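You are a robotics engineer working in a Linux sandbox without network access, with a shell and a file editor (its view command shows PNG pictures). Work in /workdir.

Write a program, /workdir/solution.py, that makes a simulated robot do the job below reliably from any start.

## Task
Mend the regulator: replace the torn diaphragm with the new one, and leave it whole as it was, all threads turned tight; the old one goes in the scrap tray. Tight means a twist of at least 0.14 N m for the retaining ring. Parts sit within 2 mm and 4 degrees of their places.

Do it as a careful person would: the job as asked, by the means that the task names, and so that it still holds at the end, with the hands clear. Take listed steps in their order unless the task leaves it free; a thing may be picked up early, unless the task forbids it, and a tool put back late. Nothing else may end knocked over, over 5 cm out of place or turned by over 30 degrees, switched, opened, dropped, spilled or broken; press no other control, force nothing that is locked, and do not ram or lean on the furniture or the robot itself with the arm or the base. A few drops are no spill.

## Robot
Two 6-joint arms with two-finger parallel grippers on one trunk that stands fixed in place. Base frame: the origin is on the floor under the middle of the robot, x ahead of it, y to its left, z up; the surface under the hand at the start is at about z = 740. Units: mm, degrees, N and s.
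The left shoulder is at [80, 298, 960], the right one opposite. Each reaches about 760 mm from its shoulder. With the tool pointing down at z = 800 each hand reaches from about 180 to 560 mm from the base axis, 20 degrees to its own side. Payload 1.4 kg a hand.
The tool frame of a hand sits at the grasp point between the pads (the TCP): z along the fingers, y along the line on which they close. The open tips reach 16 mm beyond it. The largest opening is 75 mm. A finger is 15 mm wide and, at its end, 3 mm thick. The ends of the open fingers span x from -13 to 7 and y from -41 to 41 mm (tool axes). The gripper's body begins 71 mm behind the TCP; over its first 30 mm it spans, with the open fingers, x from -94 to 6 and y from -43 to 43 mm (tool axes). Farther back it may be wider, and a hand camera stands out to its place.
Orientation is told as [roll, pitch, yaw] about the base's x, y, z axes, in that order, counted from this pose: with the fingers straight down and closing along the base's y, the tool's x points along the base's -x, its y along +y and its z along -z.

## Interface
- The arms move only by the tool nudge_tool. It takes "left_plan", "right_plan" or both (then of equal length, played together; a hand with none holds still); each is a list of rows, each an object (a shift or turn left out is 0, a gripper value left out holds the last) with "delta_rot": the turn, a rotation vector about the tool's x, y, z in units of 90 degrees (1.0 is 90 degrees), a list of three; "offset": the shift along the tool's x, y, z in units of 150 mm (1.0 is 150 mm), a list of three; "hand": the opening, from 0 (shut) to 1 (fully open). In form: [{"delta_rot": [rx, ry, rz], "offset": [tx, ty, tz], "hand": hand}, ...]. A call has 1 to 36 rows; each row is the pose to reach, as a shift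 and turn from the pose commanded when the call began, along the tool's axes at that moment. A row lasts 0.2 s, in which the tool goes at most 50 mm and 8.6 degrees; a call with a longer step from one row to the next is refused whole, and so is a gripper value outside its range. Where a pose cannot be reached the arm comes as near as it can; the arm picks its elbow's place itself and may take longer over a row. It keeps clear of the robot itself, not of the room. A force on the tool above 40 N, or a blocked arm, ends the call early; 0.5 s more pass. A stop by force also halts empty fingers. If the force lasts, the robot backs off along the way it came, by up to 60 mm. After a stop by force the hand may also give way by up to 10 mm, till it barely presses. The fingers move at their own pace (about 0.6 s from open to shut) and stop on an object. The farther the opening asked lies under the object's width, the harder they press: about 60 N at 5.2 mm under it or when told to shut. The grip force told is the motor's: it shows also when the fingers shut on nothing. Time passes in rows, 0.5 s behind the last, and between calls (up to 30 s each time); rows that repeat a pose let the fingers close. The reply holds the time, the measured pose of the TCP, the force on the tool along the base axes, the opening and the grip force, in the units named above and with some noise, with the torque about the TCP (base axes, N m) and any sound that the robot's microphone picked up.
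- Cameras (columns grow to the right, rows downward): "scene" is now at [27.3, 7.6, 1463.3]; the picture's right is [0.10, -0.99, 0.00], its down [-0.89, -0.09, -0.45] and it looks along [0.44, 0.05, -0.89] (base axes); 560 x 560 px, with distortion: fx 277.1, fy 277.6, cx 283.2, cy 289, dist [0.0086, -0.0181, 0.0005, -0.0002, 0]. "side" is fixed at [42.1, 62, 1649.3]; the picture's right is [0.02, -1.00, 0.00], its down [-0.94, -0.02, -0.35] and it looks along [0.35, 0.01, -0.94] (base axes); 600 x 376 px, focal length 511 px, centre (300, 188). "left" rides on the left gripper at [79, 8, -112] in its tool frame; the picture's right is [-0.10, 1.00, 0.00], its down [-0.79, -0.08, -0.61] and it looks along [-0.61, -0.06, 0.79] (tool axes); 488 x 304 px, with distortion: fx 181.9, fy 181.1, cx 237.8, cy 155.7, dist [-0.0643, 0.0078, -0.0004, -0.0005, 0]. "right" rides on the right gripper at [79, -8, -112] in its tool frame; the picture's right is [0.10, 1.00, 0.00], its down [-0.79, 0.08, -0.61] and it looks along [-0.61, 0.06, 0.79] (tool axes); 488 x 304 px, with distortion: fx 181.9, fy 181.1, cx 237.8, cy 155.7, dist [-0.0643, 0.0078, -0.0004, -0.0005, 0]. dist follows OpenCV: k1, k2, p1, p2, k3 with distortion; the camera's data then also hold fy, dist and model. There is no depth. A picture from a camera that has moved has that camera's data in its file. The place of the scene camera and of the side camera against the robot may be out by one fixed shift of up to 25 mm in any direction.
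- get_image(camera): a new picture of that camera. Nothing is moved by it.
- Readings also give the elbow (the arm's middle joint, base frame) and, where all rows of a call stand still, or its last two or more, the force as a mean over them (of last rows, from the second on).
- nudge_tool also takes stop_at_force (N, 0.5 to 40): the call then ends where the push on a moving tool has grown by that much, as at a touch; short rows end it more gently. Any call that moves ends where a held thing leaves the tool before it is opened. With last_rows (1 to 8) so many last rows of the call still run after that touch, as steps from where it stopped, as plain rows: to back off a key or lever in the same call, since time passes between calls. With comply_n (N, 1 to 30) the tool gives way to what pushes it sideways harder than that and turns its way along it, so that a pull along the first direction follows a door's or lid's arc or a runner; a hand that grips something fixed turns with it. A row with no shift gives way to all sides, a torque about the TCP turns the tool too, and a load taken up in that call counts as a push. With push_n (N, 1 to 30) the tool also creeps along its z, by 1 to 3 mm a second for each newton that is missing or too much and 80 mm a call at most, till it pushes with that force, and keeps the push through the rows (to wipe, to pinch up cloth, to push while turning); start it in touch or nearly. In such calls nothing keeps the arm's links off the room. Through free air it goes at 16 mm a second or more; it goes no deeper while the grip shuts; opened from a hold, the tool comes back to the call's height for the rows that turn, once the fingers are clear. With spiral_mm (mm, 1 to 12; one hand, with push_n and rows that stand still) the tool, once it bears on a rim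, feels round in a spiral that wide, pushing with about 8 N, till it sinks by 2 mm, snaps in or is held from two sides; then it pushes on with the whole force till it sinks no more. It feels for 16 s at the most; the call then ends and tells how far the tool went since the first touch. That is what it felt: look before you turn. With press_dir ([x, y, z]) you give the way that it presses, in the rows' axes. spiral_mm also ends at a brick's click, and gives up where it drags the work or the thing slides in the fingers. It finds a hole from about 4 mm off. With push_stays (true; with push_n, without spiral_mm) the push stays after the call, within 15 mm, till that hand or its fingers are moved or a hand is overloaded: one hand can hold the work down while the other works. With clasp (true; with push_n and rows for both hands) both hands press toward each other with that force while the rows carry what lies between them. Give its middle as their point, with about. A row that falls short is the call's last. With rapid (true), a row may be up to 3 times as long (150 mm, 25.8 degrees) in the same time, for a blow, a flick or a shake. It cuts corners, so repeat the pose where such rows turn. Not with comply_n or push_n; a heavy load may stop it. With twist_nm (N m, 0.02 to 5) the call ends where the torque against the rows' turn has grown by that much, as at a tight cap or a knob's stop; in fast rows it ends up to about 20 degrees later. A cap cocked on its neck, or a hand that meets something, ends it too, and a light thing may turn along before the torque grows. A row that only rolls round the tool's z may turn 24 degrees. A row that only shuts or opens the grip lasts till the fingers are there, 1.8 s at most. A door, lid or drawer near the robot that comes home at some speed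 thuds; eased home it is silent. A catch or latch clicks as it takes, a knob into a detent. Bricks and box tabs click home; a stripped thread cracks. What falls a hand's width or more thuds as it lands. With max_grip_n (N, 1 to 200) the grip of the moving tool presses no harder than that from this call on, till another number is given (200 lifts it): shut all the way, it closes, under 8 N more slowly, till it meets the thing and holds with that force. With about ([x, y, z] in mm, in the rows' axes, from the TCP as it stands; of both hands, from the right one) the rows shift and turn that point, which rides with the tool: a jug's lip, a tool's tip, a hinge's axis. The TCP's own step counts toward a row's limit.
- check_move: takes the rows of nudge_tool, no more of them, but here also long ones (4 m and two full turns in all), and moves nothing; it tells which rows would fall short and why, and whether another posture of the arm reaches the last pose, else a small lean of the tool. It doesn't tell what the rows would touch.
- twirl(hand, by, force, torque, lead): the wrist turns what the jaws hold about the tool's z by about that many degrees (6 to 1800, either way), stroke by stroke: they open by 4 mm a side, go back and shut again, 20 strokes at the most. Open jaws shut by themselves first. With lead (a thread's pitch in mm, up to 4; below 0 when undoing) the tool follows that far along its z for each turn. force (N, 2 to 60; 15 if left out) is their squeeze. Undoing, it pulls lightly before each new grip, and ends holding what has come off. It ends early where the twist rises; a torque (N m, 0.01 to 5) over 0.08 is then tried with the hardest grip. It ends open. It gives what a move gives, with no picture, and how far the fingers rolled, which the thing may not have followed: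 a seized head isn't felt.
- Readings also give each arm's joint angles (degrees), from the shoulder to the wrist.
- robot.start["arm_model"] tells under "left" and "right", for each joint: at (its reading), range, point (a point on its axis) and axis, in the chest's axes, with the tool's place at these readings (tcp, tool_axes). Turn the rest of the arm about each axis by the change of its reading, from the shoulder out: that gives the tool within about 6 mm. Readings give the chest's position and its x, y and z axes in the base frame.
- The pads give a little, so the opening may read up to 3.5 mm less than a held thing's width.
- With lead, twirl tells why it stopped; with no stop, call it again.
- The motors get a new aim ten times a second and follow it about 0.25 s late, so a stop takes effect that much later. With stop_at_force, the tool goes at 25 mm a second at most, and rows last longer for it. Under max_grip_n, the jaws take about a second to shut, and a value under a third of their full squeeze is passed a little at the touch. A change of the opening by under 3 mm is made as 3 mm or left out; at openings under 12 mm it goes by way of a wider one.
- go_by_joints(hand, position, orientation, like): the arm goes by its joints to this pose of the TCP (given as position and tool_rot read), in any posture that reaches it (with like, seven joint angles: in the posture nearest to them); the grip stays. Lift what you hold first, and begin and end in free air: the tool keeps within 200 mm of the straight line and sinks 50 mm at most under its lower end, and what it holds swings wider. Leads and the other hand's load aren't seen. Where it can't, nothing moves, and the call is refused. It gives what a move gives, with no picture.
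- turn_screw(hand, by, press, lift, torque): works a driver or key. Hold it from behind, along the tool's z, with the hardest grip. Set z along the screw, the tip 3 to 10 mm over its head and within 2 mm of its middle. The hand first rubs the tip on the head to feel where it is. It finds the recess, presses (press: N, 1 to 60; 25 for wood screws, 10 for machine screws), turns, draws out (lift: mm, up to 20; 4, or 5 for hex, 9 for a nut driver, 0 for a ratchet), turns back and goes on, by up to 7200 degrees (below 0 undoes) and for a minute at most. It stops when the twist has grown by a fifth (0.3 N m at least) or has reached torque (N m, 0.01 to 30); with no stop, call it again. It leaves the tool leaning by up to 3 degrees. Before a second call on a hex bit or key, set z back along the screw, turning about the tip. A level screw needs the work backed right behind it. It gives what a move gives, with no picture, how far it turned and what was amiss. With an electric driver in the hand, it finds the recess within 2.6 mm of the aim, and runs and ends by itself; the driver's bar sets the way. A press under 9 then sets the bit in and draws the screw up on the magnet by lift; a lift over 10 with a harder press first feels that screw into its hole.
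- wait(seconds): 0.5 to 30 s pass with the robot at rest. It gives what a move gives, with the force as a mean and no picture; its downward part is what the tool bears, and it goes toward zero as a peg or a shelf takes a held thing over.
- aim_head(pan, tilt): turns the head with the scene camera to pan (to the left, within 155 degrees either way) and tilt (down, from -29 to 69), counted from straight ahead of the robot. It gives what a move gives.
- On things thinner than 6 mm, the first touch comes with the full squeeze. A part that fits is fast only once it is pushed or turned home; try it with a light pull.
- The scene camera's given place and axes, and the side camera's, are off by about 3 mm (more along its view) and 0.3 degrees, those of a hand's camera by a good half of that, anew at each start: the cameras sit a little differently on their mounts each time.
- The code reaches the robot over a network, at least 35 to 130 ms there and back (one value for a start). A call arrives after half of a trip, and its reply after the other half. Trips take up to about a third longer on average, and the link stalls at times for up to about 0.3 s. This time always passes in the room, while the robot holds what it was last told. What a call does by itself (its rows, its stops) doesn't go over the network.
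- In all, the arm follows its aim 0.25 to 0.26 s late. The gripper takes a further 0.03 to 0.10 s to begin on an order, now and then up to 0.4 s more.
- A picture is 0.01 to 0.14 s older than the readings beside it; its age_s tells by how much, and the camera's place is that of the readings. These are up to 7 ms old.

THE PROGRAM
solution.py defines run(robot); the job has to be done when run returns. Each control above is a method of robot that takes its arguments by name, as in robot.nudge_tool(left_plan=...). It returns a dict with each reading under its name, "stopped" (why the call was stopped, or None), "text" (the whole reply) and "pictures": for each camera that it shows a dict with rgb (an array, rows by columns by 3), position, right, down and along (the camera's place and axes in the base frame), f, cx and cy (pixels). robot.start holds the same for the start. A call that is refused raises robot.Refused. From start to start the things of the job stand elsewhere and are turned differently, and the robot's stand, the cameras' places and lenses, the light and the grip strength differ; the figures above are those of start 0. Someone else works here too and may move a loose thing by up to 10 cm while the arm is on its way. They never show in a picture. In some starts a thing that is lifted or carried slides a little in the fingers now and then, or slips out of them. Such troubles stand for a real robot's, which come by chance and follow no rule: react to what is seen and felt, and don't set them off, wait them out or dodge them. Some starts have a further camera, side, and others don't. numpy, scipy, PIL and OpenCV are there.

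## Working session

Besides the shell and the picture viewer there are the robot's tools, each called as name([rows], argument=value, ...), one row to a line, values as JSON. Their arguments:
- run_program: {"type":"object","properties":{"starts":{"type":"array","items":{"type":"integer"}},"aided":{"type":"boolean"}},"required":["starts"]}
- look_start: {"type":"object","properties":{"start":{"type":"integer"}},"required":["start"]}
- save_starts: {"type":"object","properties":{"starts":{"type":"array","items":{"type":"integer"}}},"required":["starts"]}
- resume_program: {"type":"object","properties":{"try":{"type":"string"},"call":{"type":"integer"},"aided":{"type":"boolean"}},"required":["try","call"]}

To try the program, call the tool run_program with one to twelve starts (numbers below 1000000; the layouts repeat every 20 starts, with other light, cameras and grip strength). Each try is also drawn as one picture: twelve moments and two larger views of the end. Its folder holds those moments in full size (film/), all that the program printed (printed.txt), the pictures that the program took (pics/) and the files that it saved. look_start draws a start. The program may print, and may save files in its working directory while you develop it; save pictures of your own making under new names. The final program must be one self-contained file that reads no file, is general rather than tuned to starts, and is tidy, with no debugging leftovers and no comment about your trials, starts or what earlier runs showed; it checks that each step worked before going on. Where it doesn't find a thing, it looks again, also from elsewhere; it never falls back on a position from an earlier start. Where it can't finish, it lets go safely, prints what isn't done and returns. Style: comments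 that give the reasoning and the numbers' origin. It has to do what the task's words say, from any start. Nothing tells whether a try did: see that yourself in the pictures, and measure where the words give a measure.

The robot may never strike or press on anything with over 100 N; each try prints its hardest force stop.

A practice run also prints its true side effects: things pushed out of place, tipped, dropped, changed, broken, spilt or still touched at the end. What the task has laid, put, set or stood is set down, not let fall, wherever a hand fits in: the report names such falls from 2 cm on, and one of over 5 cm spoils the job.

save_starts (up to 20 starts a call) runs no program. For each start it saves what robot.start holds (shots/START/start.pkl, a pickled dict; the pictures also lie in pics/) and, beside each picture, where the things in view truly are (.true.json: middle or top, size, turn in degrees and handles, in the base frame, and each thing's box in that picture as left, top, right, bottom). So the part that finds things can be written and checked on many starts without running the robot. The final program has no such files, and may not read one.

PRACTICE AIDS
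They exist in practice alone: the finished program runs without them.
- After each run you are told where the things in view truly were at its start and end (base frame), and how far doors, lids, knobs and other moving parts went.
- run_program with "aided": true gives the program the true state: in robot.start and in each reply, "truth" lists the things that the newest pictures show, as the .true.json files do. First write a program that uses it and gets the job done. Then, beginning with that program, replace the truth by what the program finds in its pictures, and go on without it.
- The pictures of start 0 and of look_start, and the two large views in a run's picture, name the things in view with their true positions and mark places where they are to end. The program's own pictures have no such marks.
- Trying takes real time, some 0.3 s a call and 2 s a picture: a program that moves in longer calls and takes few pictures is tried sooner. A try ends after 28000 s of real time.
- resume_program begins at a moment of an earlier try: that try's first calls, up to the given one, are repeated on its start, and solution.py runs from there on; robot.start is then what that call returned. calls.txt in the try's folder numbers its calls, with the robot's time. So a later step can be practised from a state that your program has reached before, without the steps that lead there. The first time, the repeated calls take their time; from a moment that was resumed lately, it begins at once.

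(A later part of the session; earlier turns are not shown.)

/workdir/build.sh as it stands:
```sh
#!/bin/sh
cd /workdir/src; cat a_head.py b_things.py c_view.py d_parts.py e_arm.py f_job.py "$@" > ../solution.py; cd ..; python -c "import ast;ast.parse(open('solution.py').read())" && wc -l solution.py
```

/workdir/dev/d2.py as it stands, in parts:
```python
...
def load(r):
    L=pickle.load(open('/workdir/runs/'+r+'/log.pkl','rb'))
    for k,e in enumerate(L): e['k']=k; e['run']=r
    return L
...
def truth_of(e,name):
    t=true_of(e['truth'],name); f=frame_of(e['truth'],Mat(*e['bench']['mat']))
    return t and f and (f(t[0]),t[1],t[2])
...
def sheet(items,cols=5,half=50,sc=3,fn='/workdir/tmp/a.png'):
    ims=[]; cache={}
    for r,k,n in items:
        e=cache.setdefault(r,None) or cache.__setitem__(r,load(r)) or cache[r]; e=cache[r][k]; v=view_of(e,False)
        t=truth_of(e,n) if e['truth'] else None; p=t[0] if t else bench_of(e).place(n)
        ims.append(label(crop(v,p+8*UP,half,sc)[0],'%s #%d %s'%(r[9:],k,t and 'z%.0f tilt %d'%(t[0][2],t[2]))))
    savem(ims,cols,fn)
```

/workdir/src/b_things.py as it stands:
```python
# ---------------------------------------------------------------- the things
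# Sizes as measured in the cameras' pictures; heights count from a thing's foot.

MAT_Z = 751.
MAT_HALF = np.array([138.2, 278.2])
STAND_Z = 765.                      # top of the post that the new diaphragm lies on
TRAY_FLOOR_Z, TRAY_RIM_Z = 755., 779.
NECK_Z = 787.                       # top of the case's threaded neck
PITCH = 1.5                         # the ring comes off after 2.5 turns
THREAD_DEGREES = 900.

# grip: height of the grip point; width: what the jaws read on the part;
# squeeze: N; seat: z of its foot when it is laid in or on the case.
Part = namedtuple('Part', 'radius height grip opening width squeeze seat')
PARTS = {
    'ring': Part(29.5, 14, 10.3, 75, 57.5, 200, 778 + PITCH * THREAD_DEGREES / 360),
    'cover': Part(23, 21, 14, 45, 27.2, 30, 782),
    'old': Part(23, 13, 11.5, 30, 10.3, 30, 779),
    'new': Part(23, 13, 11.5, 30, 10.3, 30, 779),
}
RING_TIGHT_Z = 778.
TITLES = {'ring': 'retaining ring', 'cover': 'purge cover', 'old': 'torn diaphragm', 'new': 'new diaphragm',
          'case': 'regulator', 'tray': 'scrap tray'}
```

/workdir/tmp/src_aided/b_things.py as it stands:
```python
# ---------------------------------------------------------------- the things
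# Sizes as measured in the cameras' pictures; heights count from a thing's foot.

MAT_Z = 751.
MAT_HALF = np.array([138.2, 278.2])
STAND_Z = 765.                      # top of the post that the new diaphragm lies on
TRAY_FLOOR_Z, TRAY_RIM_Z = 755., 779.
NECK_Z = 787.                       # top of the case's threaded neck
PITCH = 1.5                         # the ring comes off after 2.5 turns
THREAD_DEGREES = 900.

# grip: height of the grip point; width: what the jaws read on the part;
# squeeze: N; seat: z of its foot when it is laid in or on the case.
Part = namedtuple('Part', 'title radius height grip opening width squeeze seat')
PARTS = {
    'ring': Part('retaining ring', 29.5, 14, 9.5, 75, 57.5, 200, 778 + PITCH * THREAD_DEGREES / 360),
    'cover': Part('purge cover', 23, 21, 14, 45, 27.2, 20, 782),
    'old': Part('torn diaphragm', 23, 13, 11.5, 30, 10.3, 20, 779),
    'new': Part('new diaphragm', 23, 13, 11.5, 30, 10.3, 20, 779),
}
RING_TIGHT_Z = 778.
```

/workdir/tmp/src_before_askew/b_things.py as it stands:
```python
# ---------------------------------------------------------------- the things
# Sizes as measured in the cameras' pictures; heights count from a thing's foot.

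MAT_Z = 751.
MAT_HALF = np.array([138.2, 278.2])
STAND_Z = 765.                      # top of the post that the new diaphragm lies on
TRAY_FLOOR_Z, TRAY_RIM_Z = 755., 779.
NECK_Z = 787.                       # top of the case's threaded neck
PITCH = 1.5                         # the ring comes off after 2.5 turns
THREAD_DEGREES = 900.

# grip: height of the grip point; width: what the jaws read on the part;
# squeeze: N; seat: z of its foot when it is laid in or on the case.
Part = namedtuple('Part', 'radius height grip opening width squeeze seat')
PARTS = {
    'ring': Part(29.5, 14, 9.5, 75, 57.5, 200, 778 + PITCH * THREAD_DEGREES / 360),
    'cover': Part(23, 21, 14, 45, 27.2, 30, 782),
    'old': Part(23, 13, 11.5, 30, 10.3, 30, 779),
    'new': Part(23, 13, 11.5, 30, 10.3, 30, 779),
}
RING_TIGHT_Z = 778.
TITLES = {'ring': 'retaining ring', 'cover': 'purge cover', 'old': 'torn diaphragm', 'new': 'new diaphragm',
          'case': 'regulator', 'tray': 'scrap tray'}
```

run_program(starts=[86,87,88,89,90,91,92,93], aided=true)

```text
start 86: the program ran to its end; ended at 544 s after 458 calls; force stops 0; side effects: none; picture: runs/036_start86/film.png
truly, at the start (base frame, mm): new diaphragm middle [325.0, 105.0, 771.0], turned 90.0 degrees; purge cover middle [380.0, -30.0, 792.0], turned -90.0 degrees; retaining ring middle [380.0, -30.0, 785.0], turned -90.0 degrees; scrap top [410.0, -225.0, 755.0], turned -90.0 degrees; scrap tray middle [410.0, -225.0, 765.0], turned -90.0 degrees; regulator case middle [363.0, -32.0, 769.0], turned -90.0 degrees; regulator job board middle [355.0, -30.0, 752.0], turned -90.0 degrees; regulator leaflet middle [641.0, -131.0, 873.0], turned -86.0 degrees; blue hose middle [502.0, -455.0, 744.0]
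truly, at the end (base frame, mm): new diaphragm middle [379.0, -33.0, 785.0], turned 63.0 degrees; purge cover middle [379.0, -33.0, 792.0], turned -89.0 degrees; retaining ring middle [379.0, -34.0, 785.0], turned -78.0 degrees; torn diaphragm middle [413.0, -228.0, 761.0], turned -105.0 degrees; scrap top [410.0, -225.0, 755.0], turned -90.0 degrees; scrap tray middle [410.0, -225.0, 765.0], turned -90.0 degrees; blue hose middle [502.0, -455.0, 744.0]; red hose middle [502.0, -573.0, 744.0]; blue hose plug middle [608.0, -423.0, 747.0], turned -90.0 degrees; blue hose plug middle [608.0, -487.0, 747.0], turned -90.0 degrees; regulator case middle [362.0, -37.0, 769.0], turned -88.0 degrees; red hose plug middle [608.0, -541.0, 747.0], turned -90.0 degrees; regulator job board middle [355.0, -30.0, 752.0], turned -90.0 degrees; regulator leaflet middle [641.0, -131.0, 873.0], turned -86.0 degrees
The regulator is mended and tight, and the torn diaphragm lies in the scrap tray.

start 87: the program ran to its end; ended at 577 s after 503 calls; force stops 0; side effects: none; picture: runs/036_start87/film.png
truly, at the start (base frame, mm): new diaphragm middle [275.0, 105.0, 771.0], turned 90.0 degrees; purge cover middle [330.0, -30.0, 792.0], turned -90.0 degrees; retaining ring middle [330.0, -30.0, 785.0], turned -90.0 degrees; scrap top [360.0, -225.0, 755.0], turned -90.0 degrees; regulator case middle [313.0, -32.0, 769.0], turned -90.0 degrees; scrap tray middle [360.0, -225.0, 765.0], turned -90.0 degrees; regulator job board middle [305.0, -30.0, 752.0], turned -90.0 degrees; regulator leaflet middle [621.0, -66.0, 873.0], turned -84.0 degrees; blue hose middle [452.0, -455.0, 744.0]; blue hose plug middle [557.0, -423.0, 747.0], turned -90.0 degrees
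truly, at the end (base frame, mm): new diaphragm middle [331.0, -33.0, 785.0], turned 79.0 degrees; purge cover middle [331.0, -33.0, 792.0], turned -90.0 degrees; retaining ring middle [331.0, -33.0, 785.0], turned -79.0 degrees; torn diaphragm middle [365.0, -229.0, 761.0], turned -111.0 degrees; scrap top [360.0, -225.0, 755.0], turned -90.0 degrees; scrap tray middle [360.0, -225.0, 765.0], turned -90.0 degrees; blue hose middle [452.0, -455.0, 744.0]; red hose middle [452.0, -573.0, 744.0]; blue hose plug middle [557.0, -423.0, 747.0], turned -90.0 degrees; blue hose plug middle [557.0, -487.0, 747.0], turned -90.0 degrees; red hose plug middle [557.0, -541.0, 747.0], turned -90.0 degrees; regulator case middle [314.0, -34.0, 769.0], turned -94.0 degrees; regulator job board middle [305.0, -30.0, 752.0], turned -90.0 degrees; red hose plug middle [557.0, -605.0, 747.0], turned -90.0 degrees; green hose plug middle [557.0, -659.0, 747.0], turned -90.0 degrees
Trouble: the new diaphragm does not stay in one place.
Trouble: the new diaphragm does not go in.
Trouble: stopped in row 5 (right hand): the held thing left the tool; the commanded pose is now the measured one.
The regulator is mended and tight, and the torn diaphragm lies in the scrap tray.

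start 88: the program ran to its end; ended at 360 s after 414 calls; force stops 0; side effects: none; picture: runs/036_start88/film.png
truly, at the start (base frame, mm): new diaphragm middle [325.0, 255.0, 771.0], turned 90.0 degrees; purge cover middle [380.0, 120.0, 792.0], turned -90.0 degrees; retaining ring middle [380.0, 120.0, 785.0], turned -90.0 degrees; scrap top [410.0, -75.0, 755.0], turned -90.0 degrees; regulator case middle [363.0, 118.0, 769.0], turned -90.0 degrees; regulator job board middle [355.0, 120.0, 752.0], turned -90.0 degrees; scrap tray middle [410.0, -75.0, 765.0], turned -90.0 degrees; regulator leaflet middle [624.0, 91.0, 873.0], turned -92.0 degrees; blue hose middle [502.0, -305.0, 744.0]
truly, at the end (base frame, mm): new diaphragm middle [337.0, 252.0, 773.0], turned 88.0 degrees; purge cover middle [277.0, 85.0, 761.0], turned -100.0 degrees; retaining ring middle [378.0, 252.0, 758.0], turned 120.0 degrees; torn diaphragm middle [408.0, -70.0, 761.0], turned -103.0 degrees; scrap top [410.0, -75.0, 755.0], turned -90.0 degrees; red hose middle [502.0, -423.0, 744.0]; blue hose middle [502.0, -305.0, 744.0]; regulator case middle [359.0, 120.0, 769.0], turned -85.0 degrees; regulator job board middle [355.0, 120.0, 752.0], turned -90.0 degrees; red hose plug middle [607.0, -391.0, 747.0], turned -90.0 degrees; blue hose plug middle [607.0, -337.0, 747.0], turned -90.0 degrees; scrap tray middle [410.0, -75.0, 765.0], turned -90.0 degrees; red hose plug middle [607.0, -455.0, 747.0], turned -90.0 degrees; blue hose plug middle [607.0, -273.0, 747.0], turned -90.0 degrees; green hose plug middle [607.0, -509.0, 747.0], turned -90.0 degrees; regulator leaflet middle [624.0, 91.0, 873.0], turned -92.0 degrees
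Trouble: the new diaphragm does not stay in one place.
Trouble: the new diaphragm does not stay in one place.
Trouble: the new diaphragm does not stay in one place.
Trouble: the new diaphragm does not stay in one place.
Trouble: the new diaphragm does not stay in one place.
Trouble: the new diaphragm does not stay in one place.
Trouble: the new diaphragm does not stay in one place.
Not done: put the new diaphragm in; put the purge cover back; screw the retaining ring on tight; set the regulator straight; take the hands away.

start 89: the program ran to its end; ended at 441 s after 382 calls; force stops 0; side effects: none; picture: runs/036_start89/film.png
truly, at the start (base frame, mm): new diaphragm middle [425.0, 205.0, 771.0], turned 90.0 degrees; purge cover middle [480.0, 70.0, 792.0], turned -90.0 degrees; retaining ring middle [480.0, 70.0, 785.0], turned -90.0 degrees; scrap top [510.0, -125.0, 755.0], turned -90.0 degrees; regulator case middle [463.0, 68.0, 769.0], turned -90.0 degrees; regulator job board middle [455.0, 70.0, 752.0], turned -90.0 degrees; scrap tray middle [510.0, -125.0, 765.0], turned -90.0 degrees; regulator leaflet middle [720.0, 112.0, 873.0], turned -88.0 degrees
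truly, at the end (base frame, mm): new diaphragm middle [480.0, 68.0, 785.0], turned 59.0 degrees; purge cover middle [479.0, 68.0, 792.0], turned -91.0 degrees; retaining ring middle [480.0, 68.0, 785.0], turned -88.0 degrees; torn diaphragm middle [516.0, -127.0, 761.0], turned -95.0 degrees; scrap top [510.0, -125.0, 755.0], turned -90.0 degrees; blue hose middle [602.0, -355.0, 744.0]; scrap tray middle [510.0, -125.0, 765.0], turned -90.0 degrees; red hose middle [602.0, -473.0, 744.0]; regulator case middle [463.0, 66.0, 769.0], turned -92.0 degrees; regulator job board middle [455.0, 70.0, 752.0], turned -90.0 degrees
The regulator is mended and tight, and the torn diaphragm lies in the scrap tray.

start 90: the program ran to its end; ended at 495 s after 412 calls; force stops 0; side effects: none; picture: runs/036_start90/film.png
truly, at the start (base frame, mm): new diaphragm middle [325.0, 105.0, 771.0], turned 90.0 degrees; purge cover middle [380.0, -30.0, 792.0], turned -90.0 degrees; retaining ring middle [380.0, -30.0, 785.0], turned -90.0 degrees; scrap top [410.0, -225.0, 755.0], turned -90.0 degrees; scrap tray middle [410.0, -225.0, 765.0], turned -90.0 degrees; regulator case middle [363.0, -32.0, 769.0], turned -90.0 degrees; regulator job board middle [355.0, -30.0, 752.0], turned -90.0 degrees; regulator leaflet middle [611.0, -90.0, 873.0], turned -91.0 degrees; blue hose middle [502.0, -455.0, 744.0]; blue hose plug middle [607.0, -423.0, 747.0], turned -90.0 degrees
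truly, at the end (base frame, mm): new diaphragm middle [381.0, -30.0, 785.0], turned 63.0 degrees; purge cover middle [381.0, -30.0, 792.0], turned -101.0 degrees; retaining ring middle [381.0, -30.0, 785.0], turned -81.0 degrees; torn diaphragm middle [412.0, -227.0, 761.0], turned -113.0 degrees; scrap top [411.0, -225.0, 755.0], turned -91.0 degrees; scrap tray middle [411.0, -225.0, 765.0], turned -91.0 degrees; blue hose middle [502.0, -455.0, 744.0]; red hose middle [502.0, -573.0, 744.0]; blue hose plug middle [607.0, -423.0, 747.0], turned -90.0 degrees; regulator case middle [364.0, -31.0, 769.0], turned -95.0 degrees; blue hose plug middle [607.0, -487.0, 747.0], turned -90.0 degrees; regulator job board middle [355.0, -30.0, 752.0], turned -90.0 degrees; regulator leaflet middle [611.0, -90.0, 873.0], turned -91.0 degrees
The regulator is mended and tight, and the torn diaphragm lies in the scrap tray.

start 91: the program ran to its end; ended at 463 s after 385 calls; force stops 0; side effects: none; picture: runs/036_start91/film.png
truly, at the start (base frame, mm): new diaphragm middle [425.0, 105.0, 771.0], turned 90.0 degrees; purge cover middle [480.0, -30.0, 792.0], turned -90.0 degrees; retaining ring middle [480.0, -30.0, 785.0], turned -90.0 degrees; scrap top [510.0, -225.0, 755.0], turned -90.0 degrees; regulator case middle [463.0, -32.0, 769.0], turned -90.0 degrees; regulator job board middle [455.0, -30.0, 752.0], turned -90.0 degrees; scrap tray middle [510.0, -225.0, 765.0], turned -90.0 degrees
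truly, at the end (base frame, mm): new diaphragm middle [480.0, -31.0, 785.0], turned 71.0 degrees; purge cover middle [480.0, -31.0, 792.0], turned -92.0 degrees; retaining ring middle [480.0, -31.0, 785.0], turned -61.0 degrees; torn diaphragm middle [514.0, -227.0, 761.0], turned -108.0 degrees; scrap top [510.0, -225.0, 755.0], turned -90.0 degrees; scrap tray middle [510.0, -225.0, 765.0], turned -90.0 degrees; blue hose middle [602.0, -455.0, 744.0]; regulator case middle [463.0, -33.0, 769.0], turned -92.0 degrees; regulator job board middle [455.0, -30.0, 752.0], turned -90.0 degrees; red hose middle [602.0, -573.0, 744.0]
The regulator is mended and tight, and the torn diaphragm lies in the scrap tray.

start 92: the program ran to its end; ended at 419 s after 358 calls; force stops 0; side effects: none; picture: runs/036_start92/film.png
truly, at the start (base frame, mm): new diaphragm middle [275.0, 155.0, 771.0], turned 90.0 degrees; purge cover middle [330.0, 20.0, 792.0], turned -90.0 degrees; retaining ring middle [330.0, 20.0, 785.0], turned -90.0 degrees; scrap top [360.0, -175.0, 755.0], turned -90.0 degrees; regulator case middle [313.0, 18.0, 769.0], turned -90.0 degrees; scrap tray middle [360.0, -175.0, 765.0], turned -90.0 degrees; regulator job board middle [305.0, 20.0, 752.0], turned -90.0 degrees; regulator leaflet middle [600.0, 11.0, 873.0], turned -92.0 degrees; blue hose middle [452.0, -405.0, 744.0]; blue hose plug middle [557.0, -373.0, 747.0], turned -90.0 degrees
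truly, at the end (base frame, mm): new diaphragm middle [330.0, 19.0, 785.0], turned 82.0 degrees; purge cover middle [330.0, 19.0, 792.0], turned -92.0 degrees; retaining ring middle [330.0, 19.0, 785.0], turned -86.0 degrees; torn diaphragm middle [361.0, -180.0, 761.0], turned -112.0 degrees; scrap top [360.0, -175.0, 755.0], turned -90.0 degrees; blue hose middle [452.0, -405.0, 744.0]; scrap tray middle [360.0, -175.0, 765.0], turned -90.0 degrees; red hose middle [452.0, -523.0, 744.0]; blue hose plug middle [557.0, -373.0, 747.0], turned -90.0 degrees; blue hose plug middle [557.0, -437.0, 747.0], turned -90.0 degrees; red hose plug middle [557.0, -491.0, 747.0], turned -90.0 degrees; red hose plug middle [557.0, -555.0, 747.0], turned -90.0 degrees; regulator case middle [313.0, 17.0, 769.0], turned -91.0 degrees; green hose plug middle [557.0, -609.0, 747.0], turned -90.0 degrees; regulator job board middle [305.0, 20.0, 752.0], turned -90.0 degrees
The regulator is mended and tight, and the torn diaphragm lies in the scrap tray.

start 93: the program ran to its end; ended at 468 s after 395 calls; force stops 0; side effects: none; picture: runs/036_start93/film.png
truly, at the start (base frame, mm): new diaphragm middle [375.0, 155.0, 771.0], turned 90.0 degrees; purge cover middle [430.0, 20.0, 792.0], turned -90.0 degrees; retaining ring middle [430.0, 20.0, 785.0], turned -90.0 degrees; scrap top [460.0, -175.0, 755.0], turned -90.0 degrees; regulator case middle [413.0, 18.0, 769.0], turned -90.0 degrees; scrap tray middle [460.0, -175.0, 765.0], turned -90.0 degrees; regulator job board middle [405.0, 20.0, 752.0], turned -90.0 degrees; regulator leaflet middle [670.0, 16.0, 873.0], turned -91.0 degrees; blue hose middle [552.0, -405.0, 744.0]
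truly, at the end (base frame, mm): new diaphragm middle [428.0, 19.0, 785.0], turned 62.0 degrees; purge cover middle [428.0, 20.0, 792.0], turned -97.0 degrees; retaining ring middle [428.0, 19.0, 785.0], turned -105.0 degrees; torn diaphragm middle [462.0, -177.0, 761.0], turned -108.0 degrees; scrap top [460.0, -175.0, 755.0], turned -90.0 degrees; scrap tray middle [460.0, -175.0, 765.0], turned -90.0 degrees; blue hose middle [552.0, -405.0, 744.0]; red hose middle [552.0, -523.0, 744.0]; regulator case middle [411.0, 17.0, 769.0], turned -91.0 degrees; blue hose plug middle [657.0, -373.0, 747.0], turned -90.0 degrees; regulator job board middle [405.0, 20.0, 752.0], turned -90.0 degrees; blue hose plug middle [657.0, -437.0, 747.0], turned -90.0 degrees; red hose plug middle [657.0, -491.0, 747.0], turned -90.0 degrees
The regulator is mended and tight, and the torn diaphragm lies in the scrap tray.
```

```bash
cd /workdir; grep MOVE runs/036_start8[78]/notes.txt | cut -c1-140; awk '/STEP .*new dia/,0' runs/036_start88/notes.txt | cut -c1-130 | head -14; echo; awk '/STEP .*new dia/,/STEP .*purge cover back/' runs/036_start87/notes.txt | grep -v "push 1" | cut -c1-150 | head -48; grep -A3 "MOVE ring" runs/036_start88/notes.txt | cut -c1-150
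```

```text
runs/036_start87/notes.txt:MOVE ring [357.5  67.7 751. ] [301.1  56.4 751. ] room 2 edge 99
runs/036_start87/notes.txt:MOVE cover [392.5  52.7 751. ] [418.5 -43.3 751. ] room 14 edge 7
runs/036_start88/notes.txt:MOVE ring [434.2 221.  751. ] [382.1 255.5 751. ] room 4 edge 84
runs/036_start88/notes.txt:MOVE cover [329.6  25.7 751. ] [280.3  88.5 751. ] room 8 edge 38
STEP 186.8 put the new diaphragm in
   #34 see new MISSED 0.20 [349.1 255.9 751. ] stand err [ 9.7 -0.   4. ] tilt 50 edges 118
   #35 see new OK 0.41 [349.6 254.6 751. ] mat err [10.2 -1.4  4. ] tilt 50 edges 149
   #36 see new MISSED 0.40 [348.1 254.6 751. ] mat err [ 8.7 -1.4  4. ] tilt 50 edges 106
   #37 see new OK 0.47 [347.1 254.8 751. ] mat err [ 7.7 -1.1  4. ] tilt 50 edges 123
   #38 see new MISSED 0.39 [348.3 254.8 751. ] mat err [ 9.  -1.1  4. ] tilt 50 edges 113
   #39 see new OK 0.46 [346.6 255.1 751. ] mat err [ 7.2 -0.9  4. ] tilt 50 edges 127
   #40 see new MISSED 0.39 [348.8 255.1 751. ] mat err [ 9.5 -0.9  4. ] tilt 50 edges 110
   #41 see new OK 0.46 [346.6 254.6 751. ] mat err [ 7.2 -1.4  4. ] tilt 50 edges 123
   #42 see new MISSED 0.39 [348.8 254.6 751. ] mat err [ 9.5 -1.4  4. ] tilt 50 edges 111
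   #43 see new OK 0.46 [346.8 254.8 751. ] mat err [ 7.5 -1.1  4. ] tilt 50 edges 125
   #44 see new MISSED 0.38 [348.3 254.8 751. ] mat err [ 9.  -1.1  4. ] tilt 50 edges 112
   #45 see new OK 0.46 [346.8 254.6 751. ] mat err [ 7.5 -1.4  4. ] tilt 50 edges 126
   #46 see new MISSED 0.39 [349.1 254.6 751. ] mat err [ 9.7 -1.4  4. ] tilt 50 edges 114

STEP 193.0 put the new diaphragm in
   #34 see new OK 0.71 [269.3 120.4 751. ] mat err [5.7 6.6 5. ] tilt 29 edges 116
   #35 see new OK 0.57 [260.3 118.2 751. ] mat err [-3.3  4.3  5. ] tilt 29 edges 115
   #36 see new OK 0.72 [270.3 119.9 751. ] mat err [6.7 6.1 5. ] tilt 29 edges 107
   #37 see new OK 0.52 [259.1 120.2 751. ] mat err [-4.6  6.3  5. ] tilt 29 edges 107
   #38 see new OK 0.50 [258.1 117.9 751. ] mat err [-5.6  4.1  5. ] tilt 29 edges 96
   #39 see new OK 0.67 [269.6 119.9 751. ] mat err [5.9 6.1 5. ] tilt 29 edges 100
   #40 see new OK 0.55 [258.6 121.4 751. ] mat err [-5.1  7.6  5. ] tilt 29 edges 80
   #41 see new OK 0.55 [254.6 116.9 751. ] mat err [-6.1  6.1  4. ] tilt 27 edges 81
   #42 see new OK 0.70 [266.3 117.2 751. ] mat err [5.7 5.3 5. ] tilt 27 edges 101
   #43 see new OK 0.55 [254.3 116.4 751. ] mat err [-6.3  4.6  5. ] tilt 27 edges 85
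   #44 see new OK 0.69 [263.1 122.7 751. ] mat err [3.4 5.8 4. ] tilt 24 edges 103
   #45 see new OK 0.59 [254.1 120.7 751. ] mat err [-5.6  3.8  4. ] tilt 24 edges 87
   #46 see new OK 0.71 [263.6 122.2 751. ] mat err [3.9 5.3 4. ] tilt 24 edges 100
>> Trouble: the new diaphragm does not stay in one place.
   #47 see new OK 0.60 [254.1 117.7 751. ] mat err [-4.6  1.8  4. ] tilt 23 edges 98
   #48 see new OK 0.73 [258.7 110.9 765. ] askew err [ 0.1 -5.  18. ] tilt 23 edges 106
   #49 see new OK 0.79 [259.2 111.9 765. ] askew err [ 0.6 -4.  18. ] tilt 23 edges 116
   #50 see new OK 0.76 [259.2 111.1 765. ] askew err [ 0.6 -4.8 18. ] tilt 23 edges 112
   #51 see new OK 0.73 [258.7 110.6 765. ] askew err [ 0.1 -5.3 18. ] tilt 23 edges 106
  TRI new True share 0.87 [260.2 112.1 763.5] tilt 22 [-3.5  1.2  9.3] true tilt 23 mid err [-0.7 -3.   3.5] #53
  grasp new    t246 right [256.2 114.  773.4] aim [ 0.   0.5 -0.7] yaw 64 F [-0.6 -1.9  0.7] Tz 0.01 w 11.0 26.3
   #55 held new [ 4.7 -1.  11.2] slid 3.2 tilt 4.5 share 0.71 False err [ 1.8 -4.   8.4] tilt 17
   #55 see case OK 0.86 [334.4 -42.1 751. ] 10 err [-0.7 -1.6  0. ] tilt 0 yawerr 0 edges 144
   #56 held new [ 4.5 -1.5 11.1] slid 3.1 tilt 6.0 share 0.72 False err [ 1.8 -3.2  7.7] tilt 17
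   #56 see case OK 0.86 [333.9 -41.4 751. ] 10 err [-1.2 -0.9  0. ] tilt 0 yawerr 0 edges 135
  push 3       t266 right [334.5 -39.2 795.7] aim [1.6 1.2 4.9] yaw 43 F [-1.  -2.   7.8] Tz -0.06 w 10.7 28.7
   #57 see case OK 0.83 [333.9 -41.9 751. ] 10 err [-0.2 -1.4  0. ] tilt 0 yawerr 0 edges 134
  SITS new False off 5.5 tilt 14.5 true (array([-2.5,  3.4, 26. ]), 17)
   #58 held new [ 4.5 -0.5 11.1] slid 2.8 tilt 5.2 share 0.69 False err [ 1.3 -4.2  7.7] tilt 16
   #58 see case OK 0.84 [334.4 -41.6 751. ] 9 err [ 0.3 -1.1  0. ] tilt 0 yawerr 0 edges 146
   #59 held new [ 4.3 -1.  11. ] slid 2.7 tilt 6.0 share 0.73 False err [ 1.3 -4.2  7.9] tilt 16
   #59 see case OK 0.86 [334.4 -42.9 751. ] 9 err [ 0.3 -2.4  0. ] tilt 0 yawerr 0 edges 136
  push 3       t282 right [334.  -41.8 795.6] aim [0.4 0.6 4.9] yaw 43 F [-1.4 -1.8  6.1] Tz -0.02 w 10.7 28.6
   #60 see case OK 0.81 [335.2 -44.4 751. ] 3 err [ 0.6 -1.1  0. ] tilt 0 yawerr 0 edges 135
  SITS new False off 4.8 tilt 14.8 true (array([-1.9,  3.1, 25. ]), 16)
   #61 held new [ 4.3 -1.7 11. ] slid 3.1 tilt 6.0 share 0.71 False err [ 1.4 -4.5  7.3] tilt 16
   #61 see case OK 0.83 [334.9 -44.9 751. ] 3 err [ 0.4 -1.6  0. ] tilt 0 yawerr 0 edges 146
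   #62 held new [ 4.1 -1.2 10.9] slid 2.6 tilt 5.2 share 0.74 False err [ 1.  -3.7  7.9] tilt 16
   #62 see case OK 0.87 [334.7 -44.4 751. ] 4 err [ 0.1 -1.1  0. ] tilt 0 yawerr 1 edges 136
  push 3       t296 right [334.4 -42.3 796. ] aim [0.9 1.4 5.5] yaw 43 F [-1.  -1.7  6.7] Tz 0.04 w 10.4 27.7
   #63 see case OK 0.82 [335.7 -46.6 751. ] -2 err [ 0.9 -1.3  1. ] tilt 2 yawerr 1 edges 134
  SITS new False off 6.5 tilt 14.8 true (array([-2.1,  4.2, 26. ]), 16)
>> Trouble: the new diaphragm does not go in.
   #64 held new [ 3.2 -2.2 10.4] slid 2.6 tilt 6.0 share 0.67 False err [ 3.1 -2.4  9.2] tilt 15
   bare 0.96 [392.5  47.7 751. ]
  push 3       t303 right [391.7  49.9 767.6] aim [0.3 0.1 5.8] yaw 46 F [1.8 2.3 5.5] Tz -0.03 w 10.4 27.5
   #65 see new OK 0.90 [387.1  47.4 751. ] mat err [ 0.5 -0.5  0. ] tilt 0 edges 93
MOVE ring [434.2 221.  751. ] [382.1 255.5 751. ] room 4 edge 84
  push 3       t139 left [380.2 256.4 758.6] aim [ 0.3  0.1 -2.1] yaw -8 F [-2.  0.  9.] Tz 0.06 w 57.5 57.7
   #22 see ring OK 0.62 [380.8 256.3 751. ] mat err [0.5 0.3 0. ] tilt 0 edges 95
STEP 142.4 lift the purge cover out
```

```bash
cd /workdir; python - <<'E'
import sys; sys.path.insert(0,'/workdir/dev')
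from d2 import *
r='036_start92'; L=load(r)
def pick(step,name,n=1):
    es=[e for e in L[1:] if step in e['step'] and e['cam']!='scene' and not e['held'] and truth_of(e,name)]
    es.sort(key=lambda e: np.linalg.norm(e['t']-truth_of(e,name)[0])); return [(r,e['k'],name) for e in es[:n]]
e_end=[e for e in L[1:] if 'torn' in e['step'] and e['held']=='old']
items=pick('new dia','new')+pick('torn','old')+pick('cover out','cover')+[(r,[e for e in L[1:] if 'new dia' in e['step']][-1]['k'],'new')]
sheet(items,cols=4,half=40,sc=4,fn='/workdir/tmp/b.png')
im=cv2.imread('/workdir/runs/029_start63/pics/005_scene.png')[90:230,190:380]; im=cv2.resize(im,(1280,int(1280*140/190)),interpolation=cv2.INTER_CUBIC)[:620]
b=cv2.imread('/workdir/tmp/b.png'); b=cv2.resize(b,(1280,320)); cv2.imwrite('/workdir/tmp/a.png',np.vstack([b,im]))
E
```

```text
(no output)
```

View /workdir/tmp/a.png

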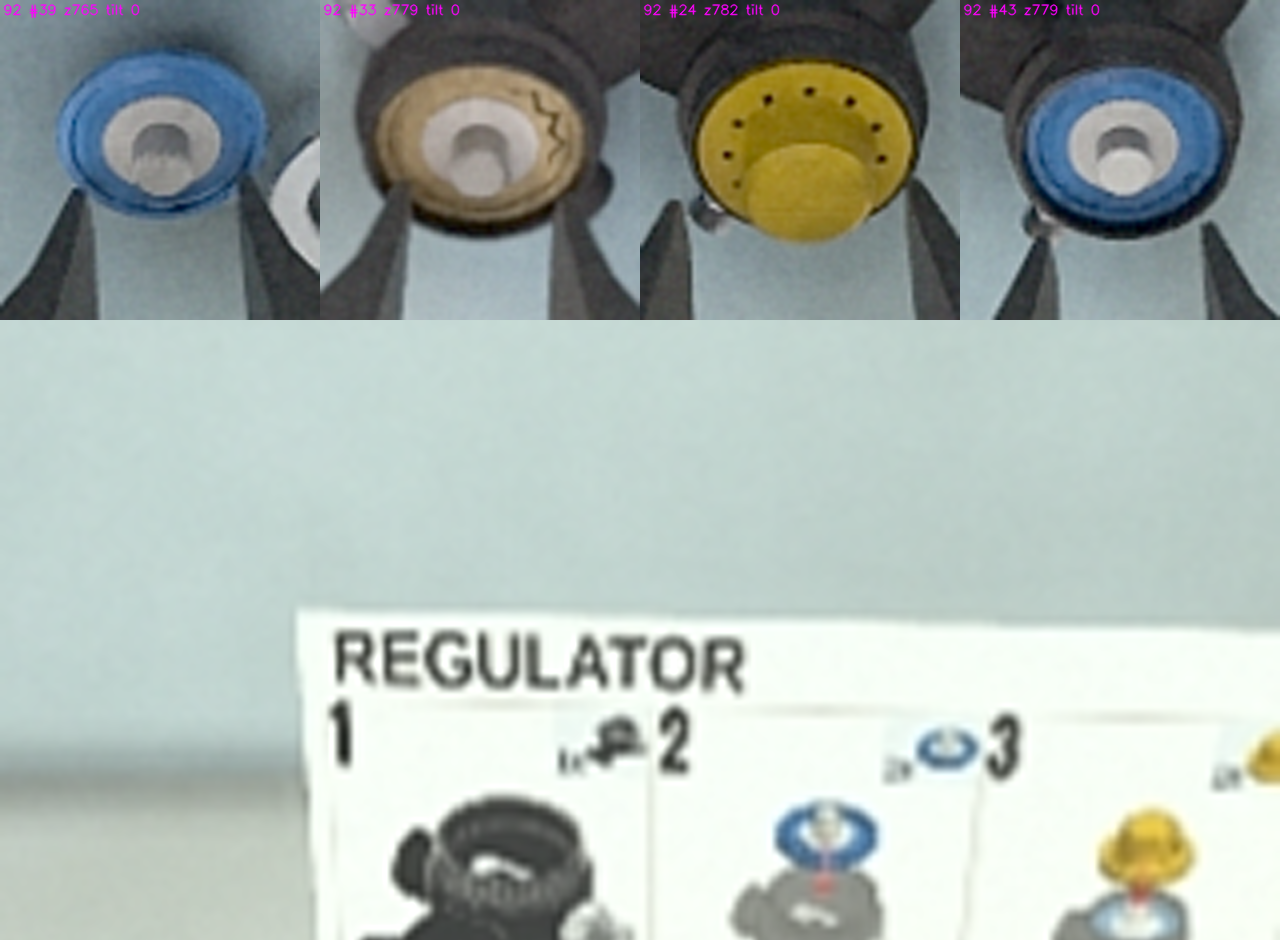

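```bash
cd /workdir; ./build.sh; awk 'length>120{print FILENAME": "FNR": "length}' src/[a-f]_*.py; python -m pyflakes solution.py 2>&1 | head; ./build.sh z_aid.py
```

```text
1290 solution.py
src/d_parts.py: 145: 123
python3.13: No module named pyflakes
1374 solution.py
```

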